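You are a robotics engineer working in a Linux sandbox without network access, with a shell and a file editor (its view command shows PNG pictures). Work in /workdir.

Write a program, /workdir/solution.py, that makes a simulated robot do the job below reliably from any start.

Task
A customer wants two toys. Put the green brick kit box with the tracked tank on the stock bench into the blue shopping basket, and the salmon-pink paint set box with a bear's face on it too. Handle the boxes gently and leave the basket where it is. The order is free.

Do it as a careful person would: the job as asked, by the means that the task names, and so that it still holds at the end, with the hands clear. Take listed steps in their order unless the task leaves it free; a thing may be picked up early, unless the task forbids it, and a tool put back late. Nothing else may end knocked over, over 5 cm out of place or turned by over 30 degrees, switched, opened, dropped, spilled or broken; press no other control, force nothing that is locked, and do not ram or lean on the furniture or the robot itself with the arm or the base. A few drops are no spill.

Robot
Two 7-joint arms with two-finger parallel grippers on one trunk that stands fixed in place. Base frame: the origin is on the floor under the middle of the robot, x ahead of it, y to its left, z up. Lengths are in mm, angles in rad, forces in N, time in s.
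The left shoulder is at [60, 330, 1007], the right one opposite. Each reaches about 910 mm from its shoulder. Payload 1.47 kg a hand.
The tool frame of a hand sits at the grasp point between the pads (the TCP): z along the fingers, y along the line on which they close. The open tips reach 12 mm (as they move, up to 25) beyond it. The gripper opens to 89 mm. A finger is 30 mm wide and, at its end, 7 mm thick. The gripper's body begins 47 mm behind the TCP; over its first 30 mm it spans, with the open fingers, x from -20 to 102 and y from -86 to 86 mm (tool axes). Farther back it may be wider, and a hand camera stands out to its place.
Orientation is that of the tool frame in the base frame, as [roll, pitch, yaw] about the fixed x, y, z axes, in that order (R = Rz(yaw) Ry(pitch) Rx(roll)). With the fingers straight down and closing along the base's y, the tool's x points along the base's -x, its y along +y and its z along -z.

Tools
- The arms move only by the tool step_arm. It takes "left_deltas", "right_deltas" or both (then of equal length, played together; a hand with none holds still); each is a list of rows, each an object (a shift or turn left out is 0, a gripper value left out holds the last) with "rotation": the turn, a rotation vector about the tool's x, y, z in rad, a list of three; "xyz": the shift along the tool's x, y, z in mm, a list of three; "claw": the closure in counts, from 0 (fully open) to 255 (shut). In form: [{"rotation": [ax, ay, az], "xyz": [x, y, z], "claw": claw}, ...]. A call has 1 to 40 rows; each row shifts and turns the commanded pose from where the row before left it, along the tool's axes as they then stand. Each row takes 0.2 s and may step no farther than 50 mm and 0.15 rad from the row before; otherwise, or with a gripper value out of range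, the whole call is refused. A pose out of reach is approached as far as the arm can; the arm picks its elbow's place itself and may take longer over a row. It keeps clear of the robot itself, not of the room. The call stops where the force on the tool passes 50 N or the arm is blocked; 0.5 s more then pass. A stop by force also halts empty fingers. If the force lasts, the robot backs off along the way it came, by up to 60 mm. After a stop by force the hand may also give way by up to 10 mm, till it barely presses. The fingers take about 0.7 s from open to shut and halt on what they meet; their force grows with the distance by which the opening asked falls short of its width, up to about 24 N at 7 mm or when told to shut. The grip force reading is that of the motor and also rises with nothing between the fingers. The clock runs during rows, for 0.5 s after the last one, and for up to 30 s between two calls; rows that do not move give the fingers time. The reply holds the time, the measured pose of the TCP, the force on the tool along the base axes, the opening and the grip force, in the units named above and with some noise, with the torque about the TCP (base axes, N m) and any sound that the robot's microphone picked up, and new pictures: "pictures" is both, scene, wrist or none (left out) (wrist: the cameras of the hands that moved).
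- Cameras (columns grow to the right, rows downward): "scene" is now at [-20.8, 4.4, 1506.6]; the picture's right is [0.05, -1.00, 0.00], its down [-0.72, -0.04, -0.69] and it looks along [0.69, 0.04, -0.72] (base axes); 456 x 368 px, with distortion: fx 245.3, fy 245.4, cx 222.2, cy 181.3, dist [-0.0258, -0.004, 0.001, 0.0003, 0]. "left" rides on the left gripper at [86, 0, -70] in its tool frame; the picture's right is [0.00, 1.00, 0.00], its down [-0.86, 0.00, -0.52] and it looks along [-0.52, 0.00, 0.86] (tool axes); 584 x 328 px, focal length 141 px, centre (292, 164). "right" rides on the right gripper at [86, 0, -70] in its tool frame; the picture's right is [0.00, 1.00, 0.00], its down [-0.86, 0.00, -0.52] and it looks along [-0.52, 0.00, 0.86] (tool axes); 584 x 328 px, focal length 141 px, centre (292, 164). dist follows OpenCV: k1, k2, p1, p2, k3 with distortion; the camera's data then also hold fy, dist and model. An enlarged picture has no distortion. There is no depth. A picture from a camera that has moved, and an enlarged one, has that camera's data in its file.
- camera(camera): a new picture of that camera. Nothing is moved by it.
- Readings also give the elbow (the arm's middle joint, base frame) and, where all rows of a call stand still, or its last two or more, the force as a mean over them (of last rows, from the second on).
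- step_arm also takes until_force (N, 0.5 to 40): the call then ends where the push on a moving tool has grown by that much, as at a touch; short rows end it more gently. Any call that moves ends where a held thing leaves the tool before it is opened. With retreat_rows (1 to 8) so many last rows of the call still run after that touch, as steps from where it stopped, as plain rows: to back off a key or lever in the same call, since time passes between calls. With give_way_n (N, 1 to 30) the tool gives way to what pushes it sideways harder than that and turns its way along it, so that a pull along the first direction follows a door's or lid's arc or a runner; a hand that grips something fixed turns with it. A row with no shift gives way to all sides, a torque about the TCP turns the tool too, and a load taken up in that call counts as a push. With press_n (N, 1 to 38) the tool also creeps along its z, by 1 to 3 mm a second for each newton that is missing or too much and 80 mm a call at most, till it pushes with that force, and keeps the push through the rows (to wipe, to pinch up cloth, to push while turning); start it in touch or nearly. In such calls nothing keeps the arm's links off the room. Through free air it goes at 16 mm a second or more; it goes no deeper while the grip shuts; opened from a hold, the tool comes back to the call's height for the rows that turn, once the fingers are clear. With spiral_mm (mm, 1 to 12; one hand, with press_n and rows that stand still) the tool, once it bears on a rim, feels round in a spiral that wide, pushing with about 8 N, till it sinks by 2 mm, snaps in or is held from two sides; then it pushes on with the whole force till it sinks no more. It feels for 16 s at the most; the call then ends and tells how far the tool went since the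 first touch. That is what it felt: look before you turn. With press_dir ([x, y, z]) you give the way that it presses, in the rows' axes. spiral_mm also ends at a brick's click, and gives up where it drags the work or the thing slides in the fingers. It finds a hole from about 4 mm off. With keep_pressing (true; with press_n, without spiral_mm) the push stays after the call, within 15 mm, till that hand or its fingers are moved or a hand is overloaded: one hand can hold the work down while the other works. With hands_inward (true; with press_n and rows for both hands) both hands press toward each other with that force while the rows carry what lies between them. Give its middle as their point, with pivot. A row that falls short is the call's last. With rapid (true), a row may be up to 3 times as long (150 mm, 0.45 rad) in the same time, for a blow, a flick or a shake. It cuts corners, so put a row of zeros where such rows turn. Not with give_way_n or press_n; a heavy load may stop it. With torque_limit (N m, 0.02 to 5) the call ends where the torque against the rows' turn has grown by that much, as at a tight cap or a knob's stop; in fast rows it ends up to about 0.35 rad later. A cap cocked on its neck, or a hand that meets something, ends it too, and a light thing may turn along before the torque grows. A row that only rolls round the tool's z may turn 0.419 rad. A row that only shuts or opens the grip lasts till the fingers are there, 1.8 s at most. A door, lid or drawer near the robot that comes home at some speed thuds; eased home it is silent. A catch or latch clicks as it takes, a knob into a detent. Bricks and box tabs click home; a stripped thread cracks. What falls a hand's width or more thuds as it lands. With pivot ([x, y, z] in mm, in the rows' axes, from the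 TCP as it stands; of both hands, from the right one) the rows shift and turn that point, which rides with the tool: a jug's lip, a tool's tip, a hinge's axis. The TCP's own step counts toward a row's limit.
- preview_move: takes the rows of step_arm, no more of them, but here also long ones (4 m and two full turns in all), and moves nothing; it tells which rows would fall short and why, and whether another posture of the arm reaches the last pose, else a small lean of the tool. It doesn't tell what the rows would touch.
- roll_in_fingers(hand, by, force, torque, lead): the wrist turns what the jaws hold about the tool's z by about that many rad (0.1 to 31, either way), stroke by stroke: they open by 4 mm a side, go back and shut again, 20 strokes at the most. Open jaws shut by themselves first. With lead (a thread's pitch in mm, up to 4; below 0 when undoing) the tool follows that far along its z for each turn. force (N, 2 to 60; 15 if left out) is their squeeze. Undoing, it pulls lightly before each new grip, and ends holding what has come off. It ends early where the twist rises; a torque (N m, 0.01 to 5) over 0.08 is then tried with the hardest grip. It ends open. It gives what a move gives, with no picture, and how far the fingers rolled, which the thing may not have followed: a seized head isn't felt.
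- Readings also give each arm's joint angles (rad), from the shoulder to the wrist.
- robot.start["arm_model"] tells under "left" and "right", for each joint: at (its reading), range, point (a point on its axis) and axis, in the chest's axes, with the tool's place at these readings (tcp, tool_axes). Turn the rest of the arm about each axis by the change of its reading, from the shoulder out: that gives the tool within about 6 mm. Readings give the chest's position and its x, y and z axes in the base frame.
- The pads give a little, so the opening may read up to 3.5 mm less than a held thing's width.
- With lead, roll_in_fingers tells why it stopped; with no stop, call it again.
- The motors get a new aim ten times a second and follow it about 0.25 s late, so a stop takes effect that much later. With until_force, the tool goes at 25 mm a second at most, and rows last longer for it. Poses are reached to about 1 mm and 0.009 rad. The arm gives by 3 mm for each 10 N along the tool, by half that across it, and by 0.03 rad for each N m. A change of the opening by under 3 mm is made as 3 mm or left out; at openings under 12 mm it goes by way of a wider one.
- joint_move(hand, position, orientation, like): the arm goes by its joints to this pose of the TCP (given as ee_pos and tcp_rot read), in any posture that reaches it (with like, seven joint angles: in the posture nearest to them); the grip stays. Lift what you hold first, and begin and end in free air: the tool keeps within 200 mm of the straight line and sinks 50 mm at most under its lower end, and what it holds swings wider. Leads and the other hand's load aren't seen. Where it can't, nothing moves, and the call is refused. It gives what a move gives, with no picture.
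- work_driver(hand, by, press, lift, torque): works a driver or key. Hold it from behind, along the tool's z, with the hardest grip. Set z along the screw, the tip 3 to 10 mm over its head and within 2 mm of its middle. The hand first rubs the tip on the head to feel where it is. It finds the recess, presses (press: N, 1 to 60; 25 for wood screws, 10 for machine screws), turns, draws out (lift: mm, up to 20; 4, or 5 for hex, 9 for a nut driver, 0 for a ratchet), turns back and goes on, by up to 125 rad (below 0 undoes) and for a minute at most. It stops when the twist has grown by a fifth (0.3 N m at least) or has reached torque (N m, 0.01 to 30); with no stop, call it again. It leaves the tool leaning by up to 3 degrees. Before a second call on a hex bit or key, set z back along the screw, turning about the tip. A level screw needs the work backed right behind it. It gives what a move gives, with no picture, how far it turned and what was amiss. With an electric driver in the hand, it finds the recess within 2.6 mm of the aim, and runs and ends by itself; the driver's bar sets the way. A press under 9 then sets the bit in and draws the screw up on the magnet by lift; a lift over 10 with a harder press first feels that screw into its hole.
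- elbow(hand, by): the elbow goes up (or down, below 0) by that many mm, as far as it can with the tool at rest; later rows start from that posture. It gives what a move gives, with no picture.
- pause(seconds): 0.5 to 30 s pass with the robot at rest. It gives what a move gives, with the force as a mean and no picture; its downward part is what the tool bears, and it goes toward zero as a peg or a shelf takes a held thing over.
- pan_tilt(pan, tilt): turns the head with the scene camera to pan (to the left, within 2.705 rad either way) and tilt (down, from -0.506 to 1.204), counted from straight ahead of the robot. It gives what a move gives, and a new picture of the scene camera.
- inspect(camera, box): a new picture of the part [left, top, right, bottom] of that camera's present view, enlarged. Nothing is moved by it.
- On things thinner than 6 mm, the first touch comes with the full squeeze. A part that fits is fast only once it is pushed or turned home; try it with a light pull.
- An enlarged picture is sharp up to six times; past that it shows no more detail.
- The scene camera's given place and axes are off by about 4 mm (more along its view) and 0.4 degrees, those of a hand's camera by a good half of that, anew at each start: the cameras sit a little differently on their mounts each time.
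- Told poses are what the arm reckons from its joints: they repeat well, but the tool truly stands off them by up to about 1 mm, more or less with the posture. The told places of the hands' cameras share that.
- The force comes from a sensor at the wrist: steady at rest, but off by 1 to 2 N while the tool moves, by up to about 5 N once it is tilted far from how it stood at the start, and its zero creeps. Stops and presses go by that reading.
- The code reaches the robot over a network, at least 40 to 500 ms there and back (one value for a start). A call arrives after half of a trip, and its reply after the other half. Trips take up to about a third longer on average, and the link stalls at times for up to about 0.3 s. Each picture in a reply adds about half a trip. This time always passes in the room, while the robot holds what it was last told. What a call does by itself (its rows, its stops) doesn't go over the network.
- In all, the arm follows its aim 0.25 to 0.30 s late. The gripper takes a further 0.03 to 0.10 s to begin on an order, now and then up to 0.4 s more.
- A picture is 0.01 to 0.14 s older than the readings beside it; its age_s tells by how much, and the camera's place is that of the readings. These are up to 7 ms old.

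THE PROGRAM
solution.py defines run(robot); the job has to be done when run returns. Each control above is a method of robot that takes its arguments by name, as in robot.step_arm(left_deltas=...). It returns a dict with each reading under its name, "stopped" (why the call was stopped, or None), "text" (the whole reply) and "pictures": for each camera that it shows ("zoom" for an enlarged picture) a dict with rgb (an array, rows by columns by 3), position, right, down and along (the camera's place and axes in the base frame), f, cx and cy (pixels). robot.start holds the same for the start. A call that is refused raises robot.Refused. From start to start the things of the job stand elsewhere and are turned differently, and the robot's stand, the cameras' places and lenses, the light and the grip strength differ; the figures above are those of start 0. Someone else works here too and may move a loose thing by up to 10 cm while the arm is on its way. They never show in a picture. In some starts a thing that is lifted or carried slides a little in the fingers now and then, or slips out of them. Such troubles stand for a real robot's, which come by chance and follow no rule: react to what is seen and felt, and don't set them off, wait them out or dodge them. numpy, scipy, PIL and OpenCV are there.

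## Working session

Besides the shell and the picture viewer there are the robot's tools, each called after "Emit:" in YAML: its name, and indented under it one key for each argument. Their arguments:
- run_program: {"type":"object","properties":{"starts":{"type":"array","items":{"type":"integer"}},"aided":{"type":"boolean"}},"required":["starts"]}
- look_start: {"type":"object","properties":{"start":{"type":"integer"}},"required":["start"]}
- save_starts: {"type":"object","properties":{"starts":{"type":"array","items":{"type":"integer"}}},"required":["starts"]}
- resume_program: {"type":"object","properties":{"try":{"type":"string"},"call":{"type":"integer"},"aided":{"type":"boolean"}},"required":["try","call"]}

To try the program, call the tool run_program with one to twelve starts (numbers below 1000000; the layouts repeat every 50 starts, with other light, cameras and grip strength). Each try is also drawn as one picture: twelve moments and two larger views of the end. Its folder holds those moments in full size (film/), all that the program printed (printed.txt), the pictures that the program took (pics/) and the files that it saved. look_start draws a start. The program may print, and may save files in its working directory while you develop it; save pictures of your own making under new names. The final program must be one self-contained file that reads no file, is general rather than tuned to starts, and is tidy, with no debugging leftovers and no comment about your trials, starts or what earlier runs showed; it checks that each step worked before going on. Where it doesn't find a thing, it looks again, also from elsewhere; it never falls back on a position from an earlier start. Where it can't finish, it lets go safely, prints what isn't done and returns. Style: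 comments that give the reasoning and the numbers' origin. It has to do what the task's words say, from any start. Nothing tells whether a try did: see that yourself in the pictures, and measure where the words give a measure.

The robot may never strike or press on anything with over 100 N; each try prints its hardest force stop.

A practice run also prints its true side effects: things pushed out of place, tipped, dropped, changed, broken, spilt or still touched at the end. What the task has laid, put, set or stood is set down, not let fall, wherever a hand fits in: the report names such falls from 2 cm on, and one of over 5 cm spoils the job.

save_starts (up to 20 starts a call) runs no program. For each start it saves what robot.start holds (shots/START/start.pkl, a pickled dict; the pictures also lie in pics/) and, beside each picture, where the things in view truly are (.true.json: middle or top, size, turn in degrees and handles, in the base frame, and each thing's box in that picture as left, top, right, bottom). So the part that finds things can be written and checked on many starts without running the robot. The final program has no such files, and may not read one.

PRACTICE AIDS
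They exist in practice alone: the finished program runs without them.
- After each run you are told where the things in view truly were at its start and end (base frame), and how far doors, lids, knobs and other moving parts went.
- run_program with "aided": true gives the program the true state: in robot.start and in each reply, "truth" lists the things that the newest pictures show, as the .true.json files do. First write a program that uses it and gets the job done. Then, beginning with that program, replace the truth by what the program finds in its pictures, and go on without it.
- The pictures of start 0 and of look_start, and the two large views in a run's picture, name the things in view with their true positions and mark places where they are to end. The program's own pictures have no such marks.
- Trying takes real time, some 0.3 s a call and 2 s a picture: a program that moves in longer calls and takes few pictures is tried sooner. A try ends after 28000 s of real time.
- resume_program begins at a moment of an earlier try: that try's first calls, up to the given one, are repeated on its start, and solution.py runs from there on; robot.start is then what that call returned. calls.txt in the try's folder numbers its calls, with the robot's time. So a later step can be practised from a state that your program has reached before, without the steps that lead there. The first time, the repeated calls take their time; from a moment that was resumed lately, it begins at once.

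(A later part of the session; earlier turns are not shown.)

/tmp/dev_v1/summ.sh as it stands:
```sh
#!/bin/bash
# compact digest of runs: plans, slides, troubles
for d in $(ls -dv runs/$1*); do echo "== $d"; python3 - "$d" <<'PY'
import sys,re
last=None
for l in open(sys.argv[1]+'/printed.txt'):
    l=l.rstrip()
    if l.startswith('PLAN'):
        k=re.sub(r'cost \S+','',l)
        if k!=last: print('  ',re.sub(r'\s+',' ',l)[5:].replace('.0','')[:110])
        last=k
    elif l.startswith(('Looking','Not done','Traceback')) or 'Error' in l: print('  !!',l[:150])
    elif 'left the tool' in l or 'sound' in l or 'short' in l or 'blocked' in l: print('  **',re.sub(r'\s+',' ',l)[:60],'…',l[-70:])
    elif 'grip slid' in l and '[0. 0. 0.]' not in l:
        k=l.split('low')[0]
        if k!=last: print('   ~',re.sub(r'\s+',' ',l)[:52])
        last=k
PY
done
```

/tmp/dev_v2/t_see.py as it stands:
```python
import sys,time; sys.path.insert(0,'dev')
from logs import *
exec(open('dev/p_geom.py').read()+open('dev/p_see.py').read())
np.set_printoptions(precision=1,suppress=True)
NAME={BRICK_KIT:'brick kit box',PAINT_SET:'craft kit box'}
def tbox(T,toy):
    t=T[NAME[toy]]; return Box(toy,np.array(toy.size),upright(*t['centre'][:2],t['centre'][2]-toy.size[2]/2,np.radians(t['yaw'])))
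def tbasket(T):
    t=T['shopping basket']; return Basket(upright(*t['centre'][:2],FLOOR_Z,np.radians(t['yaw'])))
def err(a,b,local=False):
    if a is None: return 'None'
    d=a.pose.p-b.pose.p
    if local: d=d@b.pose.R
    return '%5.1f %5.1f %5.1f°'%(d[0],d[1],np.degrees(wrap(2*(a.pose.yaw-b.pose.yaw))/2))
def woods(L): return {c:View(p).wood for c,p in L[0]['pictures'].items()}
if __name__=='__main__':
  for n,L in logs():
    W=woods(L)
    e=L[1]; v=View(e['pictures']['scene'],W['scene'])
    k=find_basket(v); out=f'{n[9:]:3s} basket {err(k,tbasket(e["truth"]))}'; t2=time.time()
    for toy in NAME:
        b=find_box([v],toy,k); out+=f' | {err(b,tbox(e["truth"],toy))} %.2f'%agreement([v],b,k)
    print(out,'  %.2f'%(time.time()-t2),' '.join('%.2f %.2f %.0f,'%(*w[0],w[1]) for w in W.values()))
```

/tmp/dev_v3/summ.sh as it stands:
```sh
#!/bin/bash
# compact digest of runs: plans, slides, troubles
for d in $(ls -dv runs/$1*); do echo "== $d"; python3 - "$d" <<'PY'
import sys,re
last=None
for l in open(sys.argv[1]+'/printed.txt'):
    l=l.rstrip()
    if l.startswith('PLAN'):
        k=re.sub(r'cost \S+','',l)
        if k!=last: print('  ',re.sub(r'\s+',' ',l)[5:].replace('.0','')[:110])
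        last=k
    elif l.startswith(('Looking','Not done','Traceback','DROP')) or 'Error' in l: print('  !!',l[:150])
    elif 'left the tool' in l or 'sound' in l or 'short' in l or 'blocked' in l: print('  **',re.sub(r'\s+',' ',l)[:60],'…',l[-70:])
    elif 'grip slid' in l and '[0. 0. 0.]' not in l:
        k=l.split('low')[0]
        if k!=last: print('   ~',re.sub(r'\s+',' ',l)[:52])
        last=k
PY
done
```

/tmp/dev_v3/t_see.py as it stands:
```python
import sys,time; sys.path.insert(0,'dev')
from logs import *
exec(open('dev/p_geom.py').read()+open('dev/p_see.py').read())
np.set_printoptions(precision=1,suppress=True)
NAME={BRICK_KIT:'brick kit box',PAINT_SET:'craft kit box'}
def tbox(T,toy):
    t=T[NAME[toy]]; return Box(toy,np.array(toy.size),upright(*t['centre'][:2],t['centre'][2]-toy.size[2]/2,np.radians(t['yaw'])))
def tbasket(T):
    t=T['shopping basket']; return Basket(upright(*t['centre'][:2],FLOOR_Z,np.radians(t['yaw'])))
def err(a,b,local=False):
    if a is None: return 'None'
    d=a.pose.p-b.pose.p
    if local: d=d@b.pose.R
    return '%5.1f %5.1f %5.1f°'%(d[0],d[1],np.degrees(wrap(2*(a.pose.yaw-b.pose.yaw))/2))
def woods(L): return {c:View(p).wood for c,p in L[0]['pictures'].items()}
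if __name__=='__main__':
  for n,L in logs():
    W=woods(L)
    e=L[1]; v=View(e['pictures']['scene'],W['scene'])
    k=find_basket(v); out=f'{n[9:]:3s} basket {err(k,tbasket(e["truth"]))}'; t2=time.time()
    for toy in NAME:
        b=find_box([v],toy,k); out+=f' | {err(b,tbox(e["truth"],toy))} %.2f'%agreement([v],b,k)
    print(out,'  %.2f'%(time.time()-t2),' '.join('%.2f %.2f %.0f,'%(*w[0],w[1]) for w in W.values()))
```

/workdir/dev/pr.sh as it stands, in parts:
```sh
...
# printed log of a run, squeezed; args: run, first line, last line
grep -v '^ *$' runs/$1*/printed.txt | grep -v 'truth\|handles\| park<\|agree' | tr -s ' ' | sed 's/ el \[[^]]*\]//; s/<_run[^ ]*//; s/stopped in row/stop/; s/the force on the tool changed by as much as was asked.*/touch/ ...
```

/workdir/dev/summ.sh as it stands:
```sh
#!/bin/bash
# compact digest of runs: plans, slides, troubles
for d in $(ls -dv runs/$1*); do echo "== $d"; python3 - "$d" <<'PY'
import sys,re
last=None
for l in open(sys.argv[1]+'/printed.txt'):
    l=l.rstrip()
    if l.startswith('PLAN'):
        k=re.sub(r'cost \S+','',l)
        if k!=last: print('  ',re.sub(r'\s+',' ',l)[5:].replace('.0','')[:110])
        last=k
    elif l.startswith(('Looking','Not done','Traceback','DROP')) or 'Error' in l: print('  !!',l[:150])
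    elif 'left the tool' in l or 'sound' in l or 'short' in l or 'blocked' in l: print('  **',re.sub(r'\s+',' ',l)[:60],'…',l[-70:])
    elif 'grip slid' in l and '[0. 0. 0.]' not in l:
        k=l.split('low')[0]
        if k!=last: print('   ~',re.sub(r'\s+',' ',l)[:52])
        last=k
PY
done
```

Emit:
run_program:
  starts: [150,151,152,153,154,155,156,157,158,159,164,166]
  aided: true

```text
start 150: the program ran to its end; ended at 190 s after 63 calls; force stops 0; side effects: none; picture: runs/031_start150/film.png
truly, at the start (base frame, mm): brick kit box middle [568.0, -272.0, 900.0], turned -178.0 degrees; shopping basket middle [819.0, -45.0, 908.0], turned 179.0 degrees; craft kit box middle [695.0, 316.0, 905.0], turned 19.0 degrees
truly, at the end (base frame, mm): brick kit box middle [818.0, -82.0, 903.0], turned -174.0 degrees; shopping basket middle [819.0, -45.0, 908.0], turned 179.0 degrees; craft kit box middle [757.0, 9.0, 908.0], turned -1.0 degrees
truly, parts that move: right basket handle turns from 0 (shut) to 97 (open) degrees: -0 at the start, -0 to -0 on the way, -0 at the end; left basket handle turns from 0 (shut) to 97 (open) degrees: -0 at the start, -0 to -0 on the way, -0 at the end; top bench drawer unit drawer slides from 0 (shut) to 475 (open) mm: 0 at the start, 0 to 0 on the way, 0 at the end

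start 151: the program ran to its end; ended at 188 s after 60 calls; force stops 0; side effects: none; picture: runs/031_start151/film.png
truly, at the start (base frame, mm): brick kit box middle [843.0, -351.0, 900.0], turned 164.0 degrees; shopping basket middle [526.0, -27.0, 908.0], turned 178.0 degrees; craft kit box middle [464.0, 338.0, 905.0], turned -14.0 degrees; right basket handle middle [360.0, -20.0, 1021.0], turned to -0.0 degrees (shut 0.0, open 97.0)
truly, at the end (base frame, mm): brick kit box middle [532.0, -63.0, 903.0], turned 177.0 degrees; shopping basket middle [526.0, -27.0, 908.0], turned 178.0 degrees; craft kit box middle [467.0, 30.0, 908.0], turned -3.0 degrees
truly, parts that move: right basket handle turns from 0 (shut) to 97 (open) degrees: -0 at the start, -0 to -0 on the way, -0 at the end; left basket handle turns from 0 (shut) to 97 (open) degrees: -0 at the start, -0 to -0 on the way, -0 at the end; top bench drawer unit drawer slides from 0 (shut) to 475 (open) mm: 0 at the start, 0 to 0 on the way, 0 at the end

start 152: the program ran to its end; ended at 189 s after 60 calls; force stops 0; side effects: none; picture: runs/031_start152/film.png
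truly, at the start (base frame, mm): brick kit box middle [729.0, -336.0, 900.0], turned -150.0 degrees; shopping basket middle [650.0, -50.0, 908.0], turned 0.0 degrees; craft kit box middle [629.0, 210.0, 905.0], turned 104.0 degrees; left basket handle middle [484.0, -50.0, 1021.0], turned to -0.0 degrees (shut 0.0, open 97.0)
truly, at the end (base frame, mm): brick kit box middle [654.0, -92.0, 903.0], turned -172.0 degrees; shopping basket middle [650.0, -50.0, 908.0], turned 0.0 degrees; craft kit box middle [588.0, 4.0, 908.0], turned 180.0 degrees
truly, parts that move: left basket handle turns from 0 (shut) to 97 (open) degrees: -0 at the start, -0 to -0 on the way, -0 at the end; right basket handle turns from 0 (shut) to 97 (open) degrees: -0 at the start, -0 to -0 on the way, -0 at the end; top bench drawer unit drawer slides from 0 (shut) to 475 (open) mm: 0 at the start, 0 to 0 on the way, 0 at the end

start 153: the program ran to its end; ended at 270 s after 80 calls; force stops 0; side effects: none; picture: runs/031_start153/film.png
truly, at the start (base frame, mm): brick kit box middle [482.0, -221.0, 900.0], turned 180.0 degrees; shopping basket middle [739.0, 139.0, 908.0], turned 77.0 degrees; craft kit box middle [473.0, 292.0, 905.0], turned 81.0 degrees; left basket handle middle [702.0, -23.0, 1021.0], turned to -0.0 degrees (shut 0.0, open 97.0)
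truly, at the end (base frame, mm): brick kit box middle [763.0, 126.0, 903.0], turned -118.0 degrees; shopping basket middle [739.0, 139.0, 908.0], turned 77.0 degrees; craft kit box middle [716.0, 218.0, 908.0], turned 62.0 degrees
truly, parts that move: left basket handle turns from 0 (shut) to 97 (open) degrees: -0 at the start, -0 to -0 on the way, -0 at the end; right basket handle turns from 0 (shut) to 97 (open) degrees: -0 at the start, -0 to -0 on the way, -0 at the end; top bench drawer unit drawer slides from 0 (shut) to 475 (open) mm: 0 at the start, 0 to 0 on the way, 0 at the end

start 154: the program ran to its end; ended at 314 s after 103 calls; force stops 0; side effects: none; picture: runs/031_start154/film.png
truly, at the start (base frame, mm): brick kit box middle [685.0, -273.0, 900.0], turned 158.0 degrees; shopping basket middle [799.0, 26.0, 908.0], turned 5.0 degrees; craft kit box middle [698.0, 399.0, 905.0], turned -14.0 degrees; left basket handle middle [634.0, 10.0, 1021.0], turned to -0.0 degrees (shut 0.0, open 97.0)
truly, at the end (base frame, mm): brick kit box middle [799.0, -13.0, 903.0], turned -174.0 degrees; shopping basket middle [799.0, 26.0, 908.0], turned 5.0 degrees; craft kit box middle [735.0, 74.0, 908.0], turned 6.0 degrees
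truly, parts that move: left basket handle turns from 0 (shut) to 97 (open) degrees: -0 at the start, -0 to -0 on the way, -0 at the end; right basket handle turns from 0 (shut) to 97 (open) degrees: -0 at the start, -0 to -0 on the way, -0 at the end; top bench drawer unit drawer slides from 0 (shut) to 475 (open) mm: 0 at the start, 0 to 0 on the way, 0 at the end

start 155: the program ran to its end; ended at 203 s after 66 calls; force stops 0; side effects: none; picture: runs/031_start155/film.png
truly, at the start (base frame, mm): brick kit box middle [375.0, -364.0, 900.0], turned -174.0 degrees; shopping basket middle [570.0, -4.0, 908.0], turned -6.0 degrees; craft kit box middle [668.0, 330.0, 905.0], turned 19.0 degrees; left basket handle middle [405.0, 13.0, 1021.0], turned to -0.0 degrees (shut 0.0, open 97.0); right basket handle middle [735.0, -21.0, 1021.0], turned to -0.0 degrees (shut 0.0, open 97.0)
truly, at the end (base frame, mm): brick kit box middle [559.0, -41.0, 903.0], turned -179.0 degrees; shopping basket middle [570.0, -4.0, 908.0], turned -6.0 degrees; craft kit box middle [531.0, 54.0, 908.0], turned -6.0 degrees
truly, parts that move: left basket handle turns from 0 (shut) to 97 (open) degrees: -0 at the start, -0 to -0 on the way, -0 at the end; right basket handle turns from 0 (shut) to 97 (open) degrees: -0 at the start, -0 to -0 on the way, -0 at the end; top bench drawer unit drawer slides from 0 (shut) to 475 (open) mm: 0 at the start, 0 to 0 on the way, 0 at the end

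start 156: the program ran to its end; ended at 251 s after 80 calls; force stops 0; side effects: none; picture: runs/031_start156/film.png
truly, at the start (base frame, mm): brick kit box middle [575.0, -329.0, 900.0], turned 3.0 degrees; shopping basket middle [717.0, -45.0, 908.0], turned 178.0 degrees; craft kit box middle [596.0, 220.0, 905.0], turned -115.0 degrees; right basket handle middle [551.0, -40.0, 1021.0], turned to -0.0 degrees (shut 0.0, open 97.0)
truly, at the end (base frame, mm): brick kit box middle [709.0, -81.0, 903.0], turned -1.0 degrees; shopping basket middle [717.0, -45.0, 908.0], turned 178.0 degrees; craft kit box middle [682.0, 17.0, 908.0], turned -1.0 degrees
truly, parts that move: right basket handle turns from 0 (shut) to 97 (open) degrees: -0 at the start, -0 to -0 on the way, -0 at the end; left basket handle turns from 0 (shut) to 97 (open) degrees: -0 at the start, -0 to -0 on the way, -0 at the end; top bench drawer unit drawer slides from 0 (shut) to 475 (open) mm: 0 at the start, 0 to 0 on the way, 0 at the end

start 157: the program ran to its end; ended at 329 s after 106 calls; force stops 0; side effects: none; picture: runs/031_start157/film.png
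truly, at the start (base frame, mm): brick kit box middle [478.0, -302.0, 900.0], turned -141.0 degrees; shopping basket middle [878.0, 14.0, 908.0], turned 88.0 degrees; craft kit box middle [458.0, 249.0, 905.0], turned 170.0 degrees
truly, at the end (base frame, mm): brick kit box middle [887.0, -26.0, 903.0], turned -124.0 degrees; shopping basket middle [878.0, 14.0, 908.0], turned 88.0 degrees; craft kit box middle [861.0, 134.0, 908.0], turned -167.0 degrees
truly, parts that move: left basket handle turns from 0 (shut) to 97 (open) degrees: -0 at the start, -0 to -0 on the way, -0 at the end; right basket handle turns from 0 (shut) to 97 (open) degrees: -0 at the start, -0 to -0 on the way, -0 at the end; top bench drawer unit drawer slides from 0 (shut) to 475 (open) mm: 0 at the start, 0 to 0 on the way, 0 at the end

start 158: the program ran to its end; ended at 320 s after 92 calls; force stops 0; side effects: none; picture: runs/031_start158/film.png
truly, at the start (base frame, mm): brick kit box middle [480.0, -346.0, 900.0], turned 25.0 degrees; shopping basket middle [650.0, -50.0, 908.0], turned 0.0 degrees; craft kit box middle [604.0, 418.0, 905.0], turned -30.0 degrees; left basket handle middle [484.0, -50.0, 1021.0], turned to -0.0 degrees (shut 0.0, open 97.0)
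truly, at the end (base frame, mm): brick kit box middle [656.0, -77.0, 903.0], turned 1.0 degrees; shopping basket middle [652.0, -38.0, 908.0], turned 1.0 degrees; craft kit box middle [568.0, 27.0, 908.0], turned 1.0 degrees
truly, parts that move: left basket handle turns from 0 (shut) to 97 (open) degrees: -0 at the start, -0 to -0 on the way, -0 at the end; right basket handle turns from 0 (shut) to 97 (open) degrees: -0 at the start, -0 to -0 on the way, -0 at the end; top bench drawer unit drawer slides from 0 (shut) to 475 (open) mm: 0 at the start, 0 to 0 on the way, 0 at the end

start 159: the program ran to its end; ended at 233 s after 60 calls; force stops 0; side effects: none; picture: runs/031_start159/film.png
truly, at the start (base frame, mm): brick kit box middle [816.0, -257.0, 900.0], turned 3.0 degrees; shopping basket middle [680.0, -10.0, 908.0], turned -5.0 degrees; craft kit box middle [620.0, 247.0, 905.0], turned 146.0 degrees; left basket handle middle [515.0, 3.0, 1021.0], turned to -0.0 degrees (shut 0.0, open 97.0)
truly, at the end (base frame, mm): brick kit box middle [671.0, -45.0, 903.0], turned -4.0 degrees; shopping basket middle [680.0, -10.0, 908.0], turned -5.0 degrees; craft kit box middle [623.0, 46.0, 908.0], turned 175.0 degrees
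truly, parts that move: left basket handle turns from 0 (shut) to 97 (open) degrees: -0 at the start, -0 to -0 on the way, -0 at the end; right basket handle turns from 0 (shut) to 97 (open) degrees: -0 at the start, -0 to -0 on the way, -0 at the end; top bench drawer unit drawer slides from 0 (shut) to 475 (open) mm: 0 at the start, 0 to 0 on the way, 0 at the end

start 164: the program ran to its end; ended at 380 s after 119 calls; force stops 0; side effects: none; picture: runs/031_start164/film.png
truly, at the start (base frame, mm): brick kit box middle [772.0, -294.0, 900.0], turned -169.0 degrees; shopping basket middle [772.0, 111.0, 908.0], turned -83.0 degrees; craft kit box middle [489.0, 284.0, 905.0], turned -26.0 degrees
truly, at the end (base frame, mm): brick kit box middle [780.0, 85.0, 903.0], turned -113.0 degrees; shopping basket middle [772.0, 111.0, 908.0], turned -83.0 degrees; craft kit box middle [717.0, 177.0, 908.0], turned -97.0 degrees
truly, parts that move: right basket handle turns from 0 (shut) to 97 (open) degrees: -0 at the start, -0 to -0 on the way, -0 at the end; left basket handle turns from 0 (shut) to 97 (open) degrees: -0 at the start, -0 to -0 on the way, -0 at the end; top bench drawer unit drawer slides from 0 (shut) to 475 (open) mm: 0 at the start, 0 to 0 on the way, 0 at the end

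start 166: the program ran to its end; ended at 221 s after 60 calls; force stops 0; side effects: none; picture: runs/031_start166/film.png
truly, at the start (base frame, mm): brick kit box middle [561.0, -201.0, 900.0], turned -13.0 degrees; shopping basket middle [397.0, 170.0, 908.0], turned -86.0 degrees; craft kit box middle [754.0, 319.0, 905.0], turned -67.0 degrees; left basket handle middle [387.0, 336.0, 1021.0], turned to -0.0 degrees (shut 0.0, open 97.0); right basket handle middle [407.0, 4.0, 1021.0], turned to -0.0 degrees (shut 0.0, open 97.0)
truly, at the end (base frame, mm): brick kit box middle [359.0, 161.0, 903.0], turned 102.0 degrees; shopping basket middle [397.0, 170.0, 908.0], turned -87.0 degrees; craft kit box middle [442.0, 230.0, 908.0], turned -87.0 degrees; left basket handle middle [387.0, 336.0, 1021.0], turned to -0.0 degrees (shut 0.0, open 97.0)
truly, parts that move: left basket handle turns from 0 (shut) to 97 (open) degrees: -0 at the start, -0 to -0 on the way, -0 at the end; right basket handle turns from 0 (shut) to 97 (open) degrees: -0 at the start, -0 to -0 on the way, -0 at the end; top bench drawer unit drawer slides from 0 (shut) to 475 (open) mm: 0 at the start, 0 to 0 on the way, 0 at the end
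```

```bash
cd /workdir && dev/summ.sh 031 | grep -v '^   ~' | cut -c1-130; echo; grep -h 'agree' runs/031*/printed.txt | grep ' 1v' | awk '{print $3,$2}' | sort | awk '{a[$1]=a[$1]" "$2} END{for(k in a) print k, a[k]}'
```

```text
== runs/031_start150
   green right cost 1.3/4.6 tilt 38 [ -0. 0. 187.] askew 0 [[0, 0, 0], [0, 20, 0]] [ 0. -37.] 7
   salmon left cost 1.1/5.1 tilt 28 [-29. 0. 191.] askew 0 [[0, 0, 50], [0, 20, 0]] [-59. 52.] -0
== runs/031_start151
   green right cost 1.9/2.3 tilt 38 [ -0. 0. 187.] askew 0 [[0, 0, 150], [0, 0, 0]] [ 6. -37.] 0
   salmon left cost 0.2/2.4 tilt 15 [-14. 0. 185.] askew 0 [[0, 0, 0], [0, 0, 0]] [-59. 52.] 0
== runs/031_start152
   green right cost 1/2.4 tilt 28 [ -0. 0. 181.] askew 0 [[0, 0, 100], [0, 0, 50]] [ 5. -37.] 8
   salmon left cost 1.6/4 tilt 28 [-14. 0. 191.] askew 0 [[0, 0, 100], [0, 0, 50]] [-59. 52.] 0
== runs/031_start153
   green right cost 2.6/7.8 tilt 38 [-25. 0. 187.] askew 0 [[0, 0, 0], [0, 20, 0]] [-10. -26.] -15
  **  18 65.8 r lift<advance [456, -221, 1081] F [0.1, -0.2, 0.3] … e held thing left the tool; the commanded pose is now the meas
  !! Looking again: the brick kit box slipped out
   salmon left cost 0.9/6.9 tilt 28 [ -0. 0. 191.] askew 0 [[0, 0, 0], [0, 20, 0]] [71. 38.] -15
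== runs/031_start154
   green right cost 1.9/4.3 tilt 38 [-25. 0. 187.] askew 0 [[0, 0, 0], [0, 20, 0]] [ -6. -37.] -0
  **  18 58.7 r lift<advance [662, -264, 1071] F [0.2, -0.3, 0.0] … e held thing left the tool; the commanded pose is now the meas
  !! Looking again: the brick kit box slipped out
  **  38 120.6 r lift<advance [662, -263, 1082] F [0.2, 0.1, -0.1 … e held thing left the tool; the commanded pose is now the meas
  !! Looking again: the brick kit box slipped out
   green right cost 1.3/4.4 tilt 38 [ -0. 0. 187.] askew 0 [[0, 0, 0], [0, 20, 0]] [ -6. -37.] -0
   salmon left cost 1.4/4.3 tilt 38 [-14. 0. 197.] askew 0 [[0, 0, 0], [0, 10, 0]] [-59. 52.] -0
== runs/031_start155
   green right cost 0.5/2 tilt 15 [ -0. 0. 175.] askew 0 [[0, 0, 0], [0, 0, 50]] [ -5. -37.] 7
   salmon left cost 0.8/2.6 tilt 28 [ -0. 0. 191.] askew 0 [[0, 0, 50], [0, 0, 0]] [-44. 52.] 0
== runs/031_start156
   green right cost 1.3/2.3 tilt 38 [ -0. 0. 187.] askew 0 [[0, 0, 0], [0, 0, 50]] [ 0. -37.] -0
  **  18 60.5 r lift<advance [572, -327, 1085] F [-0.3, -1.3, 0.0 … e held thing left the tool; the commanded pose is now the meas
  !! Looking again: the brick kit box slipped out
   green right cost 1.3/2.3 tilt 38 [ -0. 0. 187.] askew 0 [[0, 0, 0], [0, 0, 50]] [ -0. -37.] 0
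   salmon left cost 4.1/6.5 tilt 38 [ -0. 0. 197.] askew -0 [[0, 0, 150], [0, 0, 50]] [-59. 52.] -0
   salmon left cost 2.7/5.1 tilt 38 [ -0. 0. 197.] askew 0 [[0, 0, 150], [0, 0, 50]] [-59. 52.] -0
  **  74 223.1 l set_down<advance [636, 20, 1142] F [-0.1, -0.4,  … e held thing left the tool; the commanded pose is now the meas
  !! Looking again: the paint set box slipped out
== runs/031_start157
   green right cost 7.2/21.4 tilt 53 [-50. 0. 197.] askew 0 [[0, 0, 0], [3, 20, 0]] [-33. -8.] -30
  **  23 73.4 r cross<advance [557, -253, 1271] F [1.0, 1.0, 2.9] … e held thing left the tool; the commanded pose is now the meas
  !! Looking again: the brick kit box slipped out
   green right cost 5.4/19.6 tilt 53 [-50. 0. 197.] askew 0 [[0, 0, 50], [3, 20, 0]] [33. 8.] 150
  **  43 140.5 r lift<advance [532, -279, 1130] F [1.2, 0.7, 2.8] … e held thing left the tool; the commanded pose is now the meas
  !! Looking again: the brick kit box slipped out
   green right cost 5.1/19.5 tilt 53 [-50. 0. 197.] askew 0 [[0, 0, 0], [3, 20, 0]] [-33. -8.] -30
   salmon left cost 3.1/17.8 tilt 38 [-14. 0. 197.] askew 0 [[0, 0, 0], [0, 20, 0]] [-123. -20.] 105
== runs/031_start158
   green right cost 0.6/2 tilt 28 [ -0. 0. 181.] askew 0 [[0, 0, 0], [0, 0, 50]] [ 5. -37.] 7
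  **  20 66.4 r cross<advance [529, -249, 1249] F [-0.1, -0.1, 0. … e held thing left the tool; the commanded pose is now the meas
  !! Looking again: the brick kit box slipped out
   green right cost 2.7/3.2 tilt 28 [-50. 0. 181.] askew 0 [[0, 0, 0], [0, 0, 0]] [ -6. -37.] 0
   green right cost 3.2/3.5 tilt 38 [-25. 0. 187.] askew 0 [[0, 0, 50], [0, 0, 0]] [ 6. -37.] 0
   salmon left cost 0.7/3.1 tilt 28 [-14. 0. 191.] askew 0 [[0, 0, 0], [0, 0, 50]] [-59. 52.] -0
  **  76 237.3 l set_down<advance [556, 26, 1154] F [0.4, 0.6, 0. … e held thing left the tool; the commanded pose is now the meas
  !! Looking again: the paint set box slipped out
== runs/031_start159
   green right cost 5.9/6.3 tilt 46 [-25. 0. 192.] askew 0 [[0, 0, 50], [0, 0, 0]] [ -6. -37.] -0
   salmon left cost 0.7/3 tilt 28 [-14. 0. 191.] askew 0 [[0, 0, 0], [0, 0, 50]] [-59. 52.] 0
== runs/031_start164
   green right cost 2.6/10.4 tilt 46 [-25. 0. 192.] askew 0 [[0, 0, 0], [0, 20, 0]] [27. 4.] 150
  **  21 75.4 r lift<advance [745, -300, 1166] F [0.0, -0.3, 0.2] … e held thing left the tool; the commanded pose is now the meas
  !! Looking again: the brick kit box slipped out
  **  39 138.0 r lift<advance [748, -299, 1082] F [0.1, -0.2, -0. … e held thing left the tool; the commanded pose is now the meas
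  !! Looking again: the brick kit box slipped out
  **  59 199.6 r lift<advance [741, -300, 1148] F [0.4, 0.1, -0.1 … e held thing left the tool; the commanded pose is now the meas
  !! Looking again: the brick kit box slipped out
   salmon left cost 0.8/9.6 tilt 15 [-14. 0. 185.] askew 0 [[0, 0, 50], [0, 20, 0]] [-71. -48.] -15
== runs/031_start166
   green right cost 0.6/1.2 tilt 28 [ -0. 0. 181.] askew 0 [[0, 0, 0], [0, 0, 0]] [-5. 37.] 8
   salmon left cost 2.4/4.4 tilt 38 [ -0. 0. 197.] askew 0 [[0, 0, 150], [0, 0, 0]] [-59. 52.] 0

salmon  0.63 0.64 0.66 0.66 0.70 0.73 0.73 0.74 0.75 0.76 0.76 0.77 0.77 0.78 0.78 0.78 0.79 0.79 0.79 0.80 0.80 0.81 0.82 0.82 0.82 0.83 0.83 0.84 0.84
green  0.90 0.90 0.90 0.90 0.91 0.91 0.91 0.91 0.92 0.92 0.93 0.93 0.93 0.93 0.93 0.93 0.94 0.94 0.94 0.94 0.94 0.94 0.94 0.94 0.94 0.95 0.95 0.96 0.96 0.97 0.97 0.97 0.97 0.97 0.97 0.97 0.98 0.99 0.99 1.00 1.01 1.02 1.02 1.03 1.03 1.04 1.05 1.05 1.08 1.08
```

```bash
cd /workdir && grep -v '^ *$' runs/031_start158/printed.txt | grep -v ' park<\|handles' | tr -s ' ' | sed 's/ el \[[^]]*\]//; s/<_run[^ ]*//; s/stopped in row/stop/; s/the force on the tool changed by as much as was asked.*/touch/' | cut -c1-200 | head -90
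```

```text
 truth [('brick', [480.0, -346.0, 900.0], 25.0, 0), ('shopp', [650.0, -50.0, 908.0], 0.0, 0), ('craft', [604.0, 418.0, 905.0], -30.0, 0)]
 4 12.4 r travel<look_from_above<sur [589, -71, 1231] F [-0.1, -0.2, 0.1] w 88.8 0.0 q7 -0.1 
 truth [('brick', [480.0, -346.0, 900.0], 25.0, 0), ('shopp', [650.0, -50.0, 908.0], 0.0, 0), ('craft', [604.0, 418.0, 905.0], -30.0, 0)]
 agree 0.71 green 2v [ 466.8 -340.9 900. ] yaw 24.4 tilt 0 h200
 agree 0.78 salmon 2v [600.5 418.5 905. ] yaw -31.0 tilt 0 h210
 6 26.8 r travel<look_from_above<sur [416, -340, 1230] F [0.2, 0.1, 0.2] w 88.8 0.0 q7 -0.3 
 truth [('brick', [480.0, -346.0, 900.0], 25.0, 0), ('shopp', [650.0, -50.0, 908.0], 0.0, 0), ('craft', [604.0, 418.0, 905.0], -30.0, 0)]
 agree 0.82 green 3v [ 476.4 -345.4 900. ] yaw 25.1 tilt 0 h200
SURVEY basket [650.4 -49.8 803. ] yaw 0.1 tilt 0 | green [ 476.4 -345.4 900. ] yaw 25.1 tilt 0 h200 | salmon [600.5 418.5 905. ] yaw -31.0 tilt 0 h210
PLAN green right cost 0.6/2.0 tilt 28.0 [ -0. 0. 181.] askew 0.0 [[0.0, 0.0, 0.0], [0.0, 0.0, 50.0]] [ 5. -37.] 7.0
 8 48.0 r fingers<approach<advance [416, -340, 1231] F [0.1, 0.0, 0.3] w 88.8 0.0 q7 -0.3 
 9 50.1 r travel<approach<advance [453, -357, 1088] F [0.4, 0.0, 0.0] w 88.8 0.1 q7 -0.8 
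 truth [('brick', [480.0, -346.0, 900.0], 25.0, 0), ('shopp', [650.0, -50.0, 908.0], 0.0, 0), ('craft', [604.0, 418.0, 905.0], -30.0, 0)]
 agree 0.97 green 1v [ 479.4 -345. 900. ] yaw 25.0 tilt 0 h200
 11 51.8 r fingers<approach<advance [453, -357, 1088] F [0.0, 0.0, 0.1] w 84.0 0.1 q7 -0.8 
 12 52.9 r approach<advance [462, -352, 1044] F [0.1, 0.0, 0.2] w 84.0 0.0 q7 -0.8 
 13 56.2 r approach<advance [476, -345, 981] F [-0.1, 0.0, -0.1] w 84.0 0.0 q7 -0.9 
 truth [('brick', [480.0, -346.0, 900.0], 25.0, 0), ('shopp', [650.0, -50.0, 908.0], 0.0, 0), ('craft', [604.0, 418.0, 905.0], -30.0, 0)]
 agree 1.02 green 1v [ 476.4 -345.4 900. ] yaw 25.1 tilt 0 h200
 15 58.6 r fingers<lift<advance [476, -345, 982] F [-0.7, -0.7, 0.3] w 59.3 27.5 q7 -0.9 
 truth [('brick', [479.0, -343.0, 900.0], 25.0, 0), ('shopp', [650.0, -50.0, 908.0], 0.0, 0), ('craft', [604.0, 418.0, 905.0], -30.0, 0)]
 grip slid [0. 0. 0.] turn 0.0 low 800 [ 476.1 -344.5 900.4] yaw 25.2 tilt 0 h200
 17 60.4 r lift<advance [476, -345, 995] F [0.2, 0.2, -3.8] w 59.3 27.4 q7 -0.9 
 18 64.0 r lift<advance [476, -345, 1247] F [0.1, 0.0, -4.2] w 59.3 27.2 q7 -0.6 
 truth [('brick', [479.0, -344.0, 1166.0], 25.0, 1), ('shopp', [650.0, -50.0, 908.0], 0.0, 0), ('craft', [604.0, 418.0, 905.0], -30.0, 0)]
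 grip slid [0. 0. 0.] turn 0.0 low 1065 [ 475.9 -345.2 1165.5] yaw 24.8 tilt 0 h200
 20 66.4 r cross<advance [529, -249, 1249] F [-0.1, -0.1, 0.4] w 0.0 22.3 q7 -0.3 stop 5 (right hand): the held thing left the tool; the commanded pose is now the measured one
Looking again: the brick kit box slipped out
 truth [('brick', [525.0, -277.0, 900.0], 13.0, 0), ('shopp', [652.0, -38.0, 908.0], 1.0, 0), ('craft', [604.0, 418.0, 905.0], -30.0, 0)]
 23 75.5 r travel<look_from_above<sur [590, -62, 1233] F [-0.2, -0.1, 0.0] w 0.0 22.7 q7 -0.1 
 truth [('brick', [525.0, -277.0, 900.0], 13.0, 0), ('shopp', [652.0, -38.0, 908.0], 1.0, 0), ('craft', [604.0, 418.0, 905.0], -30.0, 0)]
 agree 0.73 green 2v [ 516.4 -274.6 900. ] yaw 11.6 tilt 0 h200
 agree 0.78 salmon 2v [601.8 419.1 905. ] yaw -29.8 tilt 0 h210
 25 91.2 r travel<look_from_above<sur [466, -281, 1229] F [0.2, 0.1, 0.0] w 0.0 22.5 q7 -0.3 
 truth [('brick', [525.0, -277.0, 900.0], 13.0, 0), ('shopp', [652.0, -38.0, 908.0], 1.0, 0), ('craft', [604.0, 418.0, 905.0], -30.0, 0)]
 agree 0.74 green 3v [ 515.2 -275.6 900. ] yaw 10.7 tilt 0 h200
SURVEY basket [651.8 -37.2 803. ] yaw 0.5 tilt 0 | green [ 515.2 -275.6 900. ] yaw 10.7 tilt 0 h200 | salmon [601.8 419.1 905. ] yaw -29.8 tilt 0 h210
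PLAN green right cost 2.7/3.2 tilt 28.0 [-50. 0. 181.] askew 0.0 [[0.0, 0.0, 0.0], [0.0, 0.0, 0.0]] [ -6. -37.] 0.0
 27 114.3 r fingers<approach<advance [466, -280, 1229] F [0.3, 0.2, 0.1] w 88.8 0.0 q7 -0.3 
 28 116.4 r travel<approach<advance [440, -289, 1087] F [0.2, 0.0, 0.2] w 88.8 0.0 q7 -0.4 
 truth [('brick', [525.0, -277.0, 900.0], 13.0, 0), ('shopp', [652.0, -38.0, 908.0], 1.0, 0), ('craft', [604.0, 418.0, 905.0], -30.0, 0)]
 agree 0.97 green 1v [ 525.2 -276.1 900. ] yaw 13.1 tilt 0 h200
PLAN green right cost 3.2/3.5 tilt 38.0 [-25. 0. 187.] askew 0.0 [[0.0, 0.0, 50.0], [0.0, 0.0, 0.0]] [ 6. -37.] 0.0
 30 128.4 r fingers<approach<advance [440, -289, 1088] F [0.1, 0.3, 0.3] w 88.8 0.1 q7 -0.4 
 31 130.5 r travel<approach<advance [466, -290, 1091] F [0.0, 0.0, 0.2] w 88.8 0.0 q7 -0.5 
 truth [('brick', [525.0, -277.0, 900.0], 13.0, 0), ('shopp', [652.0, -38.0, 908.0], 1.0, 0), ('craft', [604.0, 418.0, 905.0], -30.0, 0)]
 agree 0.97 green 1v [ 525.1 -276.5 900. ] yaw 12.9 tilt 0 h200
 33 132.1 r fingers<approach<advance [466, -290, 1091] F [0.2, 0.1, 0.2] w 83.5 0.0 q7 -0.5 
 34 133.2 r approach<advance [481, -287, 1049] F [0.1, 0.2, 0.2] w 83.5 0.1 q7 -0.5 
 35 137.3 r approach<advance [502, -281, 989] F [-0.1, 0.1, 0.1] w 83.5 0.1 q7 -0.6 
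 truth [('brick', [525.0, -277.0, 900.0], 13.0, 0), ('shopp', [652.0, -38.0, 908.0], 1.0, 0), ('craft', [604.0, 418.0, 905.0], -30.0, 0)]
 agree 1.00 green 1v [ 525.2 -276.1 900. ] yaw 13.1 tilt 0 h200
 37 139.5 r fingers<lift<advance [502, -282, 988] F [0.4, -0.2, 2.8] w 59.5 27.5 q7 -0.6 
 truth [('brick', [525.0, -276.0, 900.0], 13.0, 0), ('shopp', [652.0, -38.0, 908.0], 1.0, 0), ('craft', [604.0, 418.0, 905.0], -30.0, 0)]
 grip slid [0. 0. 0.] turn 0.0 low 801 [ 526.4 -275.7 901.3] yaw 12.9 tilt 0 h200
 39 141.4 r lift<advance [500, -282, 1001] F [0.2, 0.1, -4.1] w 59.5 27.5 q7 -0.6 
 40 145.2 r lift<advance [451, -287, 1253] F [0.1, 0.1, -4.1] w 59.5 28.1 q7 -0.4 
 truth [('brick', [475.0, -281.0, 1165.0], 14.0, 0), ('shopp', [652.0, -38.0, 908.0], 1.0, 0), ('craft', [604.0, 418.0, 905.0], -30.0, 0)]
 grip slid [0. 0. 0.] turn 0.0 low 1066 [ 475.8 -280.8 1166.3] yaw 13.5 tilt 0 h200
 42 148.9 r cross<advance [633, -75, 1253] F [0.1, 0.1, -3.5] w 59.5 27.6 q7 0.7 
 truth [('brick', [656.0, -75.0, 1163.0], 1.0, 0), ('shopp', [652.0, -38.0, 908.0], 1.0, 0), ('craft', [604.0, 418.0, 905.0], -30.0, 0)]
 grip slid [0. 0. 0.] turn 0.0 low 1065 [ 658.3 -74.5 1165.7] yaw 0.4 tilt 0 h200
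 truth [('brick', [657.0, -75.0, 1163.0], 1.0, 0), ('shopp', [652.0, -38.0, 908.0], 1.0, 0), ('craft', [604.0, 418.0, 905.0], -30.0, 0)]
 truth [('brick', [657.0, -75.0, 1163.0], 1.0, 0), ('shopp', [652.0, -38.0, 908.0], 1.0, 0), ('craft', [604.0, 418.0, 905.0], -30.0, 0)]
 46 162.2 r set_down<advance [632, -76, 992] F [0.0, -0.1, -2.6] w 59.5 27.5 q7 1.2 stop 10 (right hand): touch
 47 163.3 r fingers<let_go<set_down<ad [632, -75, 992] F [0.1, 0.0, 0.3] w 72.0 0.1 q7 1.2 
 48 165.0 r withdraw<let_go<set_down [613, -76, 1049] F [0.5, -0.1, 0.1] w 72.0 0.0 q7 1.0 
 49 166.1 r withdraw<let_go<set_down [612, -75, 1120] F [0.1, -0.2, 0.2] w 72.0 0.0 q7 0.8 
 50 170.6 r travel<park<survey<w [329, -520, 1270] F [0.3, 0.1, -0.3] w 72.0 0.0 q7 -0.6 
 truth [('brick', [657.0, -77.0, 903.0], 1.0, 0), ('shopp', [652.0, -38.0, 908.0], 1.0, 0), ('craft', [604.0, 418.0, 905.0], -30.0, 0)]
 53 177.9 l travel<look_from_above<sur [592, -11, 1230] F [0.5, 0.2, 0.1] w 88.8 0.0 q7 0.1 
 truth [('brick', [657.0, -77.0, 903.0], 1.0, 0), ('shopp', [652.0, -38.0, 908.0], 1.0, 0), ('craft', [604.0, 418.0, 905.0], -30.0, 0)]
 agree 0.89 green 2v [651.5 -77.6 900. ] yaw 1.3 tilt 0 h200
 agree 0.76 salmon 2v [599.4 416.3 905. ] yaw -25.3 tilt 0 h210
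 55 192.9 l travel<look_from_above<sur [549, 409, 1231] F [0.7, -0.1, 0.0] w 88.8 0.1 q7 -0.2 
 truth [('brick', [657.0, -77.0, 903.0], 1.0, 0), ('shopp', [652.0, -38.0, 908.0], 1.0, 0), ('craft', [604.0, 418.0, 905.0], -30.0, 0)]
 agree 0.74 salmon 3v [597.9 417.2 905. ] yaw -29.1 tilt 0 h210
SURVEY basket [652.3 -38.5 803. ] yaw 1.2 tilt 0 | green [651.5 -77.6 900. ] yaw 1.3 tilt 0 h200 | salmon [597.9 417.2 905. ] yaw -29.1 tilt 0 h210
PLAN salmon left cost 0.7/3.1 tilt 28.0 [-14. 0. 191.] askew 0.0 [[0.0, 0.0, 0.0], [0.0, 0.0, 50.0]] [-59. 52.] -0.0
 57 203.9 l fingers<approach<advance [549, 409, 1231] F [0.4, -0.1, 0.1] w 88.8 0.1 q7 -0.2 
 58 206.0 l travel<approach<advance [562, 437, 1099] F [0.5, 0.1, 0.6] w 88.8 0.1 q7 -1.0 
 truth [('brick', [657.0, -77.0, 903.0], 1.0, 0), ('shopp', [652.0, -38.0, 908.0], 1.0, 0), ('craft', [604.0, 418.0, 905.0], -30.0, 0)]
 agree 0.78 salmon 1v [604.8 418. 905. ] yaw -30.3 tilt 0 h210
PLAN salmon left cost 0.7/3.1 tilt 28.0 [-14. 0. 191.] askew 0.0 [[0.0, 0.0, 0.0], [0.0, 0.0, 50.0]] [-59. 52.] -0.0
 60 208.8 l fingers<approach<advance [562, 437, 1098] F [0.7, 0.2, 0.4] w 88.8 0.0 q7 -1.0 
 61 211.0 l travel<approach<advance [570, 439, 1097] F [0.7, 0.2, 0.3] w 88.8 0.1 q7 -1.1 
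 truth [('brick', [657.0, -77.0, 903.0], 1.0, 0), ('shopp', [652.0, -38.0, 908.0], 1.0, 0), ('craft', [604.0, 418.0, 905.0], -30.0, 0)]
 agree 0.79 salmon 1v [604. 416.9 905. ] yaw -30.9 tilt 0 h210
 63 212.7 l fingers<approach<advance [570, 439, 1097] F [0.5, 0.2, 0.3] w 76.8 0.1 q7 -1.1 
 64 213.8 l approach<advance [578, 433, 1055] F [0.5, 0.2, 0.4] w 76.8 0.1 q7 -1.1 
```

```bash
cd /workdir && dev/summ.sh 031 | grep  '^   ~\|==' | cut -c1-130; for r in 156 158; do grep -v '^ *$' runs/031_start$r/printed.txt | grep -v ' park<\|handles\|agree' | tr -s ' ' | sed 's/ el \[[^]]*\]//; s/<_run[^ ]*//; s/stopped in row/stop/; s/the force on the tool changed by as much as was asked.*/touch/' | sed "s/('brick[^)]*), ('shopp[^)]*),//" | cut -c1-160 | tail -22; done
```

```text
== runs/031_start150
== runs/031_start151
== runs/031_start152
== runs/031_start153
   ~  grip slid [0.5 0. 8.1] turn -1.3 low 1052 [ 465.5 -
   ~  grip slid [ 3.8 -0. 5.3] turn -2.1 low 1068 [ 727.8
   ~  grip slid [ 1. -0. 4.5] turn -1.2 low 1062 [ 680.2 
== runs/031_start154
   ~  grip slid [3.4 0. 6. ] turn 2.8 low 1051 [ 681.8 -2
   ~  grip slid [6.4 0. 8.6] turn 4.0 low 1062 [ 765. -26
   ~  grip slid [-0.1 0. 11.3] turn -2.9 low 1057 [ 713.7
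== runs/031_start155
   ~  grip slid [-1.1 -0. 2.1] turn 1.6 low 1061 [ 619.4 
== runs/031_start156
   ~  grip slid [-1.7 0. 2.1] turn -1.5 low 1059 [ 664.4 
   ~  grip slid [-0.6 0. 5.3] turn 0.9 low 1058 [ 619.1 3
== runs/031_start157
   ~  grip slid [ 0.2 -0. -3.4] turn -3.4 low 1071 [ 849.
== runs/031_start158
   ~  grip slid [ 1.5 -0. 14.6] turn -0.1 low 1049 [ 603.
   ~  grip slid [ 1.8 -0. 19.3] turn -0.8 low 1061 [ 547.
== runs/031_start159
== runs/031_start164
   ~  grip slid [ 0.8 -0. 2.8] turn -1.8 low 1063 [ 750.9
   ~  grip slid [0.1 0. 4.3] turn -0.8 low 1063 [ 684.1 1
== runs/031_start166
 63 201.4 l approach<advance [594, 219, 997] F [-0.6, -0.6, -0.3] w 76.8 0.2 q7 -2.1 
 truth [ ('craft', [596.0, 220.0, 905.0], -115.0, 0)]
 65 203.7 l fingers<lift<advance [594, 219, 998] F [0.1, -0.5, -0.5] w 52.4 27.9 q7 -2.1 
 truth [ ('craft', [595.0, 220.0, 905.0], -115.0, 0)]
 grip slid [0. 0. 0.] turn 0.0 low 800 [594. 219.3 905.5] yaw -114.7 tilt 0 h210
 67 205.4 l lift<advance [596, 219, 1012] F [-0.3, -0.6, -3.0] w 52.4 28.1 q7 -2.0 
 68 208.9 l lift<advance [449, 251, 1262] F [-0.1, -0.6, -3.2] w 52.4 27.4 q7 -1.9 
 truth [ ('craft', [450.0, 252.0, 1170.0], -115.0, 0)]
 grip slid [0. 0. 0.] turn 0.0 low 1065 [ 449. 250.9 1169.7] yaw -114.7 tilt 0 h210
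 70 216.1 l cross<advance [617, 31, 1262] F [-0.2, 0.4, -1.9] w 52.4 27.5 q7 0.7 
 truth [ ('craft', [616.0, 30.0, 1166.0], -2.0, 1)]
 grip slid [-0.6 0. 5.3] turn 0.9 low 1058 [ 619.1 30.6 1164.9] yaw -1.5 tilt 1 h210
 truth [ ('craft', [616.0, 30.0, 1166.0], -2.0, 1)]
 truth [ ('craft', [616.0, 30.0, 1166.0], -2.0, 1)]
 74 223.1 l set_down<advance [636, 20, 1142] F [-0.1, -0.4, 0.8] w 0.0 18.9 q7 0.8 stop 5 (left hand): the held thing left the tool; the commanded pose is now t
Looking again: the paint set box slipped out
 75 227.6 l travel<park<survey<w [330, 520, 1269] F [-0.4, -0.2, 0.5] w 0.0 20.3 q7 -0.4 
 truth [ ('craft', [682.0, 17.0, 908.0], -1.0, 0)]
 78 235.9 l travel<look_from_above<sur [671, -24, 1231] F [-0.4, -0.2, 0.5] w 0.0 20.1 q7 0.2 
 truth [ ('craft', [682.0, 17.0, 908.0], -1.0, 0)]
SURVEY basket [717.8 -46.2 803. ] yaw -1.5 tilt 0 | green [709.5 -83.5 900. ] yaw -1.8 tilt 0 h200 | salmon [683.9 17.3 905. ] yaw -1.8 tilt 0 h210
 80 250.8 l park [330, 520, 1270] F [0.1, -0.1, 0.4] w 0.0 20.7 q7 -0.6 
 grip slid [ 1.5 -0. 14.6] turn -0.1 low 1049 [ 603.9 418.5 1153.9] yaw -30.5 tilt 0 h210
 72 230.3 l cross<advance [536, 37, 1273] F [0.4, 0.5, -2.0] w 52.3 27.9 q7 0.7 
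 truth [ ('craft', [546.0, 36.0, 1167.0], 0.0, 0)]
 grip slid [ 1.8 -0. 19.3] turn -0.8 low 1061 [ 547.6 37.5 1167. ] yaw 0.9 tilt 1 h210
 truth [ ('craft', [547.0, 36.0, 1167.0], 1.0, 0)]
 truth [ ('craft', [547.0, 36.0, 1167.0], 1.0, 0)]
 76 237.3 l set_down<advance [556, 26, 1154] F [0.4, 0.6, 0.3] w 0.0 21.1 q7 0.8 stop 5 (left hand): the held thing left the tool; the commanded pose is now the
Looking again: the paint set box slipped out
 77 241.8 l travel<park<survey<w [330, 520, 1270] F [0.4, 0.3, 0.4] w 0.0 22.7 q7 -0.4 
 truth [ ('craft', [568.0, 27.0, 908.0], 1.0, 0)]
 80 249.4 l travel<look_from_above<sur [592, -11, 1229] F [0.9, 0.7, 0.3] w 0.0 23.2 q7 0.1 
 truth [ ('craft', [568.0, 27.0, 908.0], 1.0, 0)]
 83 284.6 r travel<look_from_above<sur [350, -347, 1230] F [0.3, 0.2, -0.1] w 72.0 0.1 q7 -0.3 
 truth [ ('craft', [568.0, 27.0, 908.0], 1.0, 0)]
 85 288.4 r travel<look_from_above<sur [750, -348, 1230] F [0.4, -0.1, 0.3] w 72.0 0.1 q7 0.2 
 truth [ ('craft', [568.0, 27.0, 908.0], 1.0, 0)]
 88 293.7 l travel<look_from_above<sur [349, 347, 1231] F [0.7, 0.4, 0.5] w 0.0 23.5 q7 -0.3 
 truth [ ('craft', [568.0, 27.0, 908.0], 1.0, 0)]
 90 297.2 l travel<look_from_above<sur [751, 349, 1228] F [0.8, 0.4, 0.1] w 0.0 22.9 q7 0.2 
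 truth [ ('craft', [568.0, 27.0, 908.0], 1.0, 0)]
SURVEY basket [652. -38.7 803. ] yaw 1.0 tilt 0 | green [651.9 -78.2 900. ] yaw 1.0 tilt 0 h200 | salmon [568.7 27. 905. ] yaw 1.1 tilt 0 h210
 92 320.1 l park [330, 520, 1270] F [0.7, 0.5, 0.3] w 0.0 22.9 q7 -0.6 
```

```bash
cd /workdir && grep -v '^ *$' runs/031_start158/printed.txt | tr -s ' ' | cut -c1-150 | tail -32 | grep -v truth; cat dev/t_show.py
```

```text
 grip slid [ 1.5 -0. 14.6] turn -0.1 low 1049 [ 603.9 418.5 1153.9] yaw -30.5 tilt 0 h210
 72 230.3 l cross<advance [536, 37, 1273] F [0.4, 0.5, -2.0] w 52.3 27.9 el [140, 288, 1291] q7 0.7 
 grip slid [ 1.8 -0. 19.3] turn -0.8 low 1061 [ 547.6 37.5 1167. ] yaw 0.9 tilt 1 h210
 handles 1148/1816 [645.6 -39.2 803. ] yaw 0.9 tilt 0
 handles 1148/1816 [645.6 -39.2 803. ] yaw 0.9 tilt 0
 76 237.3 l set_down<advance [556, 26, 1154] F [0.4, 0.6, 0.3] w 0.0 21.1 el [121, 295, 1296] q7 0.8 stopped in row 5 (left hand): the held thing left
Looking again: the paint set box slipped out
 77 241.8 l travel<park<survey<w [330, 520, 1270] F [0.4, 0.3, 0.4] w 0.0 22.7 el [-80, 345, 1269] q7 -0.4 
 78 243.2 l park<survey<w [330, 520, 1270] F [0.4, 0.4, 0.3] w 0.0 23.1 el [-43, 279, 1282] q7 -0.6 
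 80 249.4 l travel<look_from_above<sur [592, -11, 1229] F [0.9, 0.7, 0.3] w 0.0 23.2 el [131, 306, 1295] q7 0.1 
 handles 806/1058 [652. -38.7 803. ] yaw 1.0 tilt 0
 agree 0.87 green 2v [651.9 -78.2 900. ] yaw 1.0 tilt 0 h200
 agree 0.28 salmon 2v [590.8 -27.1 826.5] yaw 1.0 tilt 90 h210
 82 282.5 l park<look_from_above<surve [331, 519, 1270] F [0.6, 0.6, 0.6] w 0.0 23.0 el [-44, 279, 1281] q7 -0.6 
 83 284.6 r travel<look_from_above<sur [350, -347, 1230] F [0.3, 0.2, -0.1] w 72.0 0.1 el [-141, -204, 1187] q7 -0.3 
 85 288.4 r travel<look_from_above<sur [750, -348, 1230] F [0.4, -0.1, 0.3] w 72.0 0.1 el [198, -370, 1268] q7 0.2 
 87 290.8 r park<look_from_above<surve [330, -520, 1270] F [0.3, 0.0, 0.0] w 72.0 0.0 el [-44, -280, 1281] q7 -0.6 
 88 293.7 l travel<look_from_above<sur [349, 347, 1231] F [0.7, 0.4, 0.5] w 0.0 23.5 el [-140, 204, 1187] q7 -0.3 
 90 297.2 l travel<look_from_above<sur [751, 349, 1228] F [0.8, 0.4, 0.1] w 0.0 22.9 el [199, 370, 1267] q7 0.2 
 agree 0.54 salmon 6v [568.7 27. 905. ] yaw 1.1 tilt 0 h210
SURVEY basket [652. -38.7 803. ] yaw 1.0 tilt 0 | green [651.9 -78.2 900. ] yaw 1.0 tilt 0 h200 | salmon [568.7 27. 905. ] yaw 1.1 tilt 0 h210
 92 320.1 l park [330, 520, 1270] F [0.7, 0.5, 0.3] w 0.0 22.9 el [-43, 280, 1282] q7 -0.6 
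import sys; sys.path.insert(0,'dev')
from t_see import *
PAL=dict(green=(0,255,0),salmon=(255,0,0),yellow=(255,255,0),blue=(0,0,255),wood=(110,70,30),white=(255,255,255),dark=(40,40,90),floor=(0,120,120))
def classes(v,shape): return np.clip(sum(v.colours[k][:,None]*np.array(PAL[k]) for k in PAL),0,255).astype(np.uint8).reshape(shape)
def getlog(run): return pickle.load(open(f'runs/{run}/log2.pkl','rb'))
if __name__=='__main__':
    ims=[];lab=[]
    for a in sys.argv[1:]:
        run,ns=a.split(':'); L=getlog(run); W=woods(L)
        for n in map(int,ns.split(',')):
            for e in L:
                if e['n']==n:
                    for cam,c in e['pictures'].items():
                        ims+=[c['rgb']]+([] if os.environ.get('RAW') else [classes(View(c,W.get(cam)),c['rgb'].shape)]); lab+=[f'{run} {n} {e["tag"]}']+([] if os.environ.get('RAW') else [''])
    sheet(ims,'pics/v1.png',int(os.environ.get('COLS',2)),float(os.environ.get('SC',1)),lab)
```

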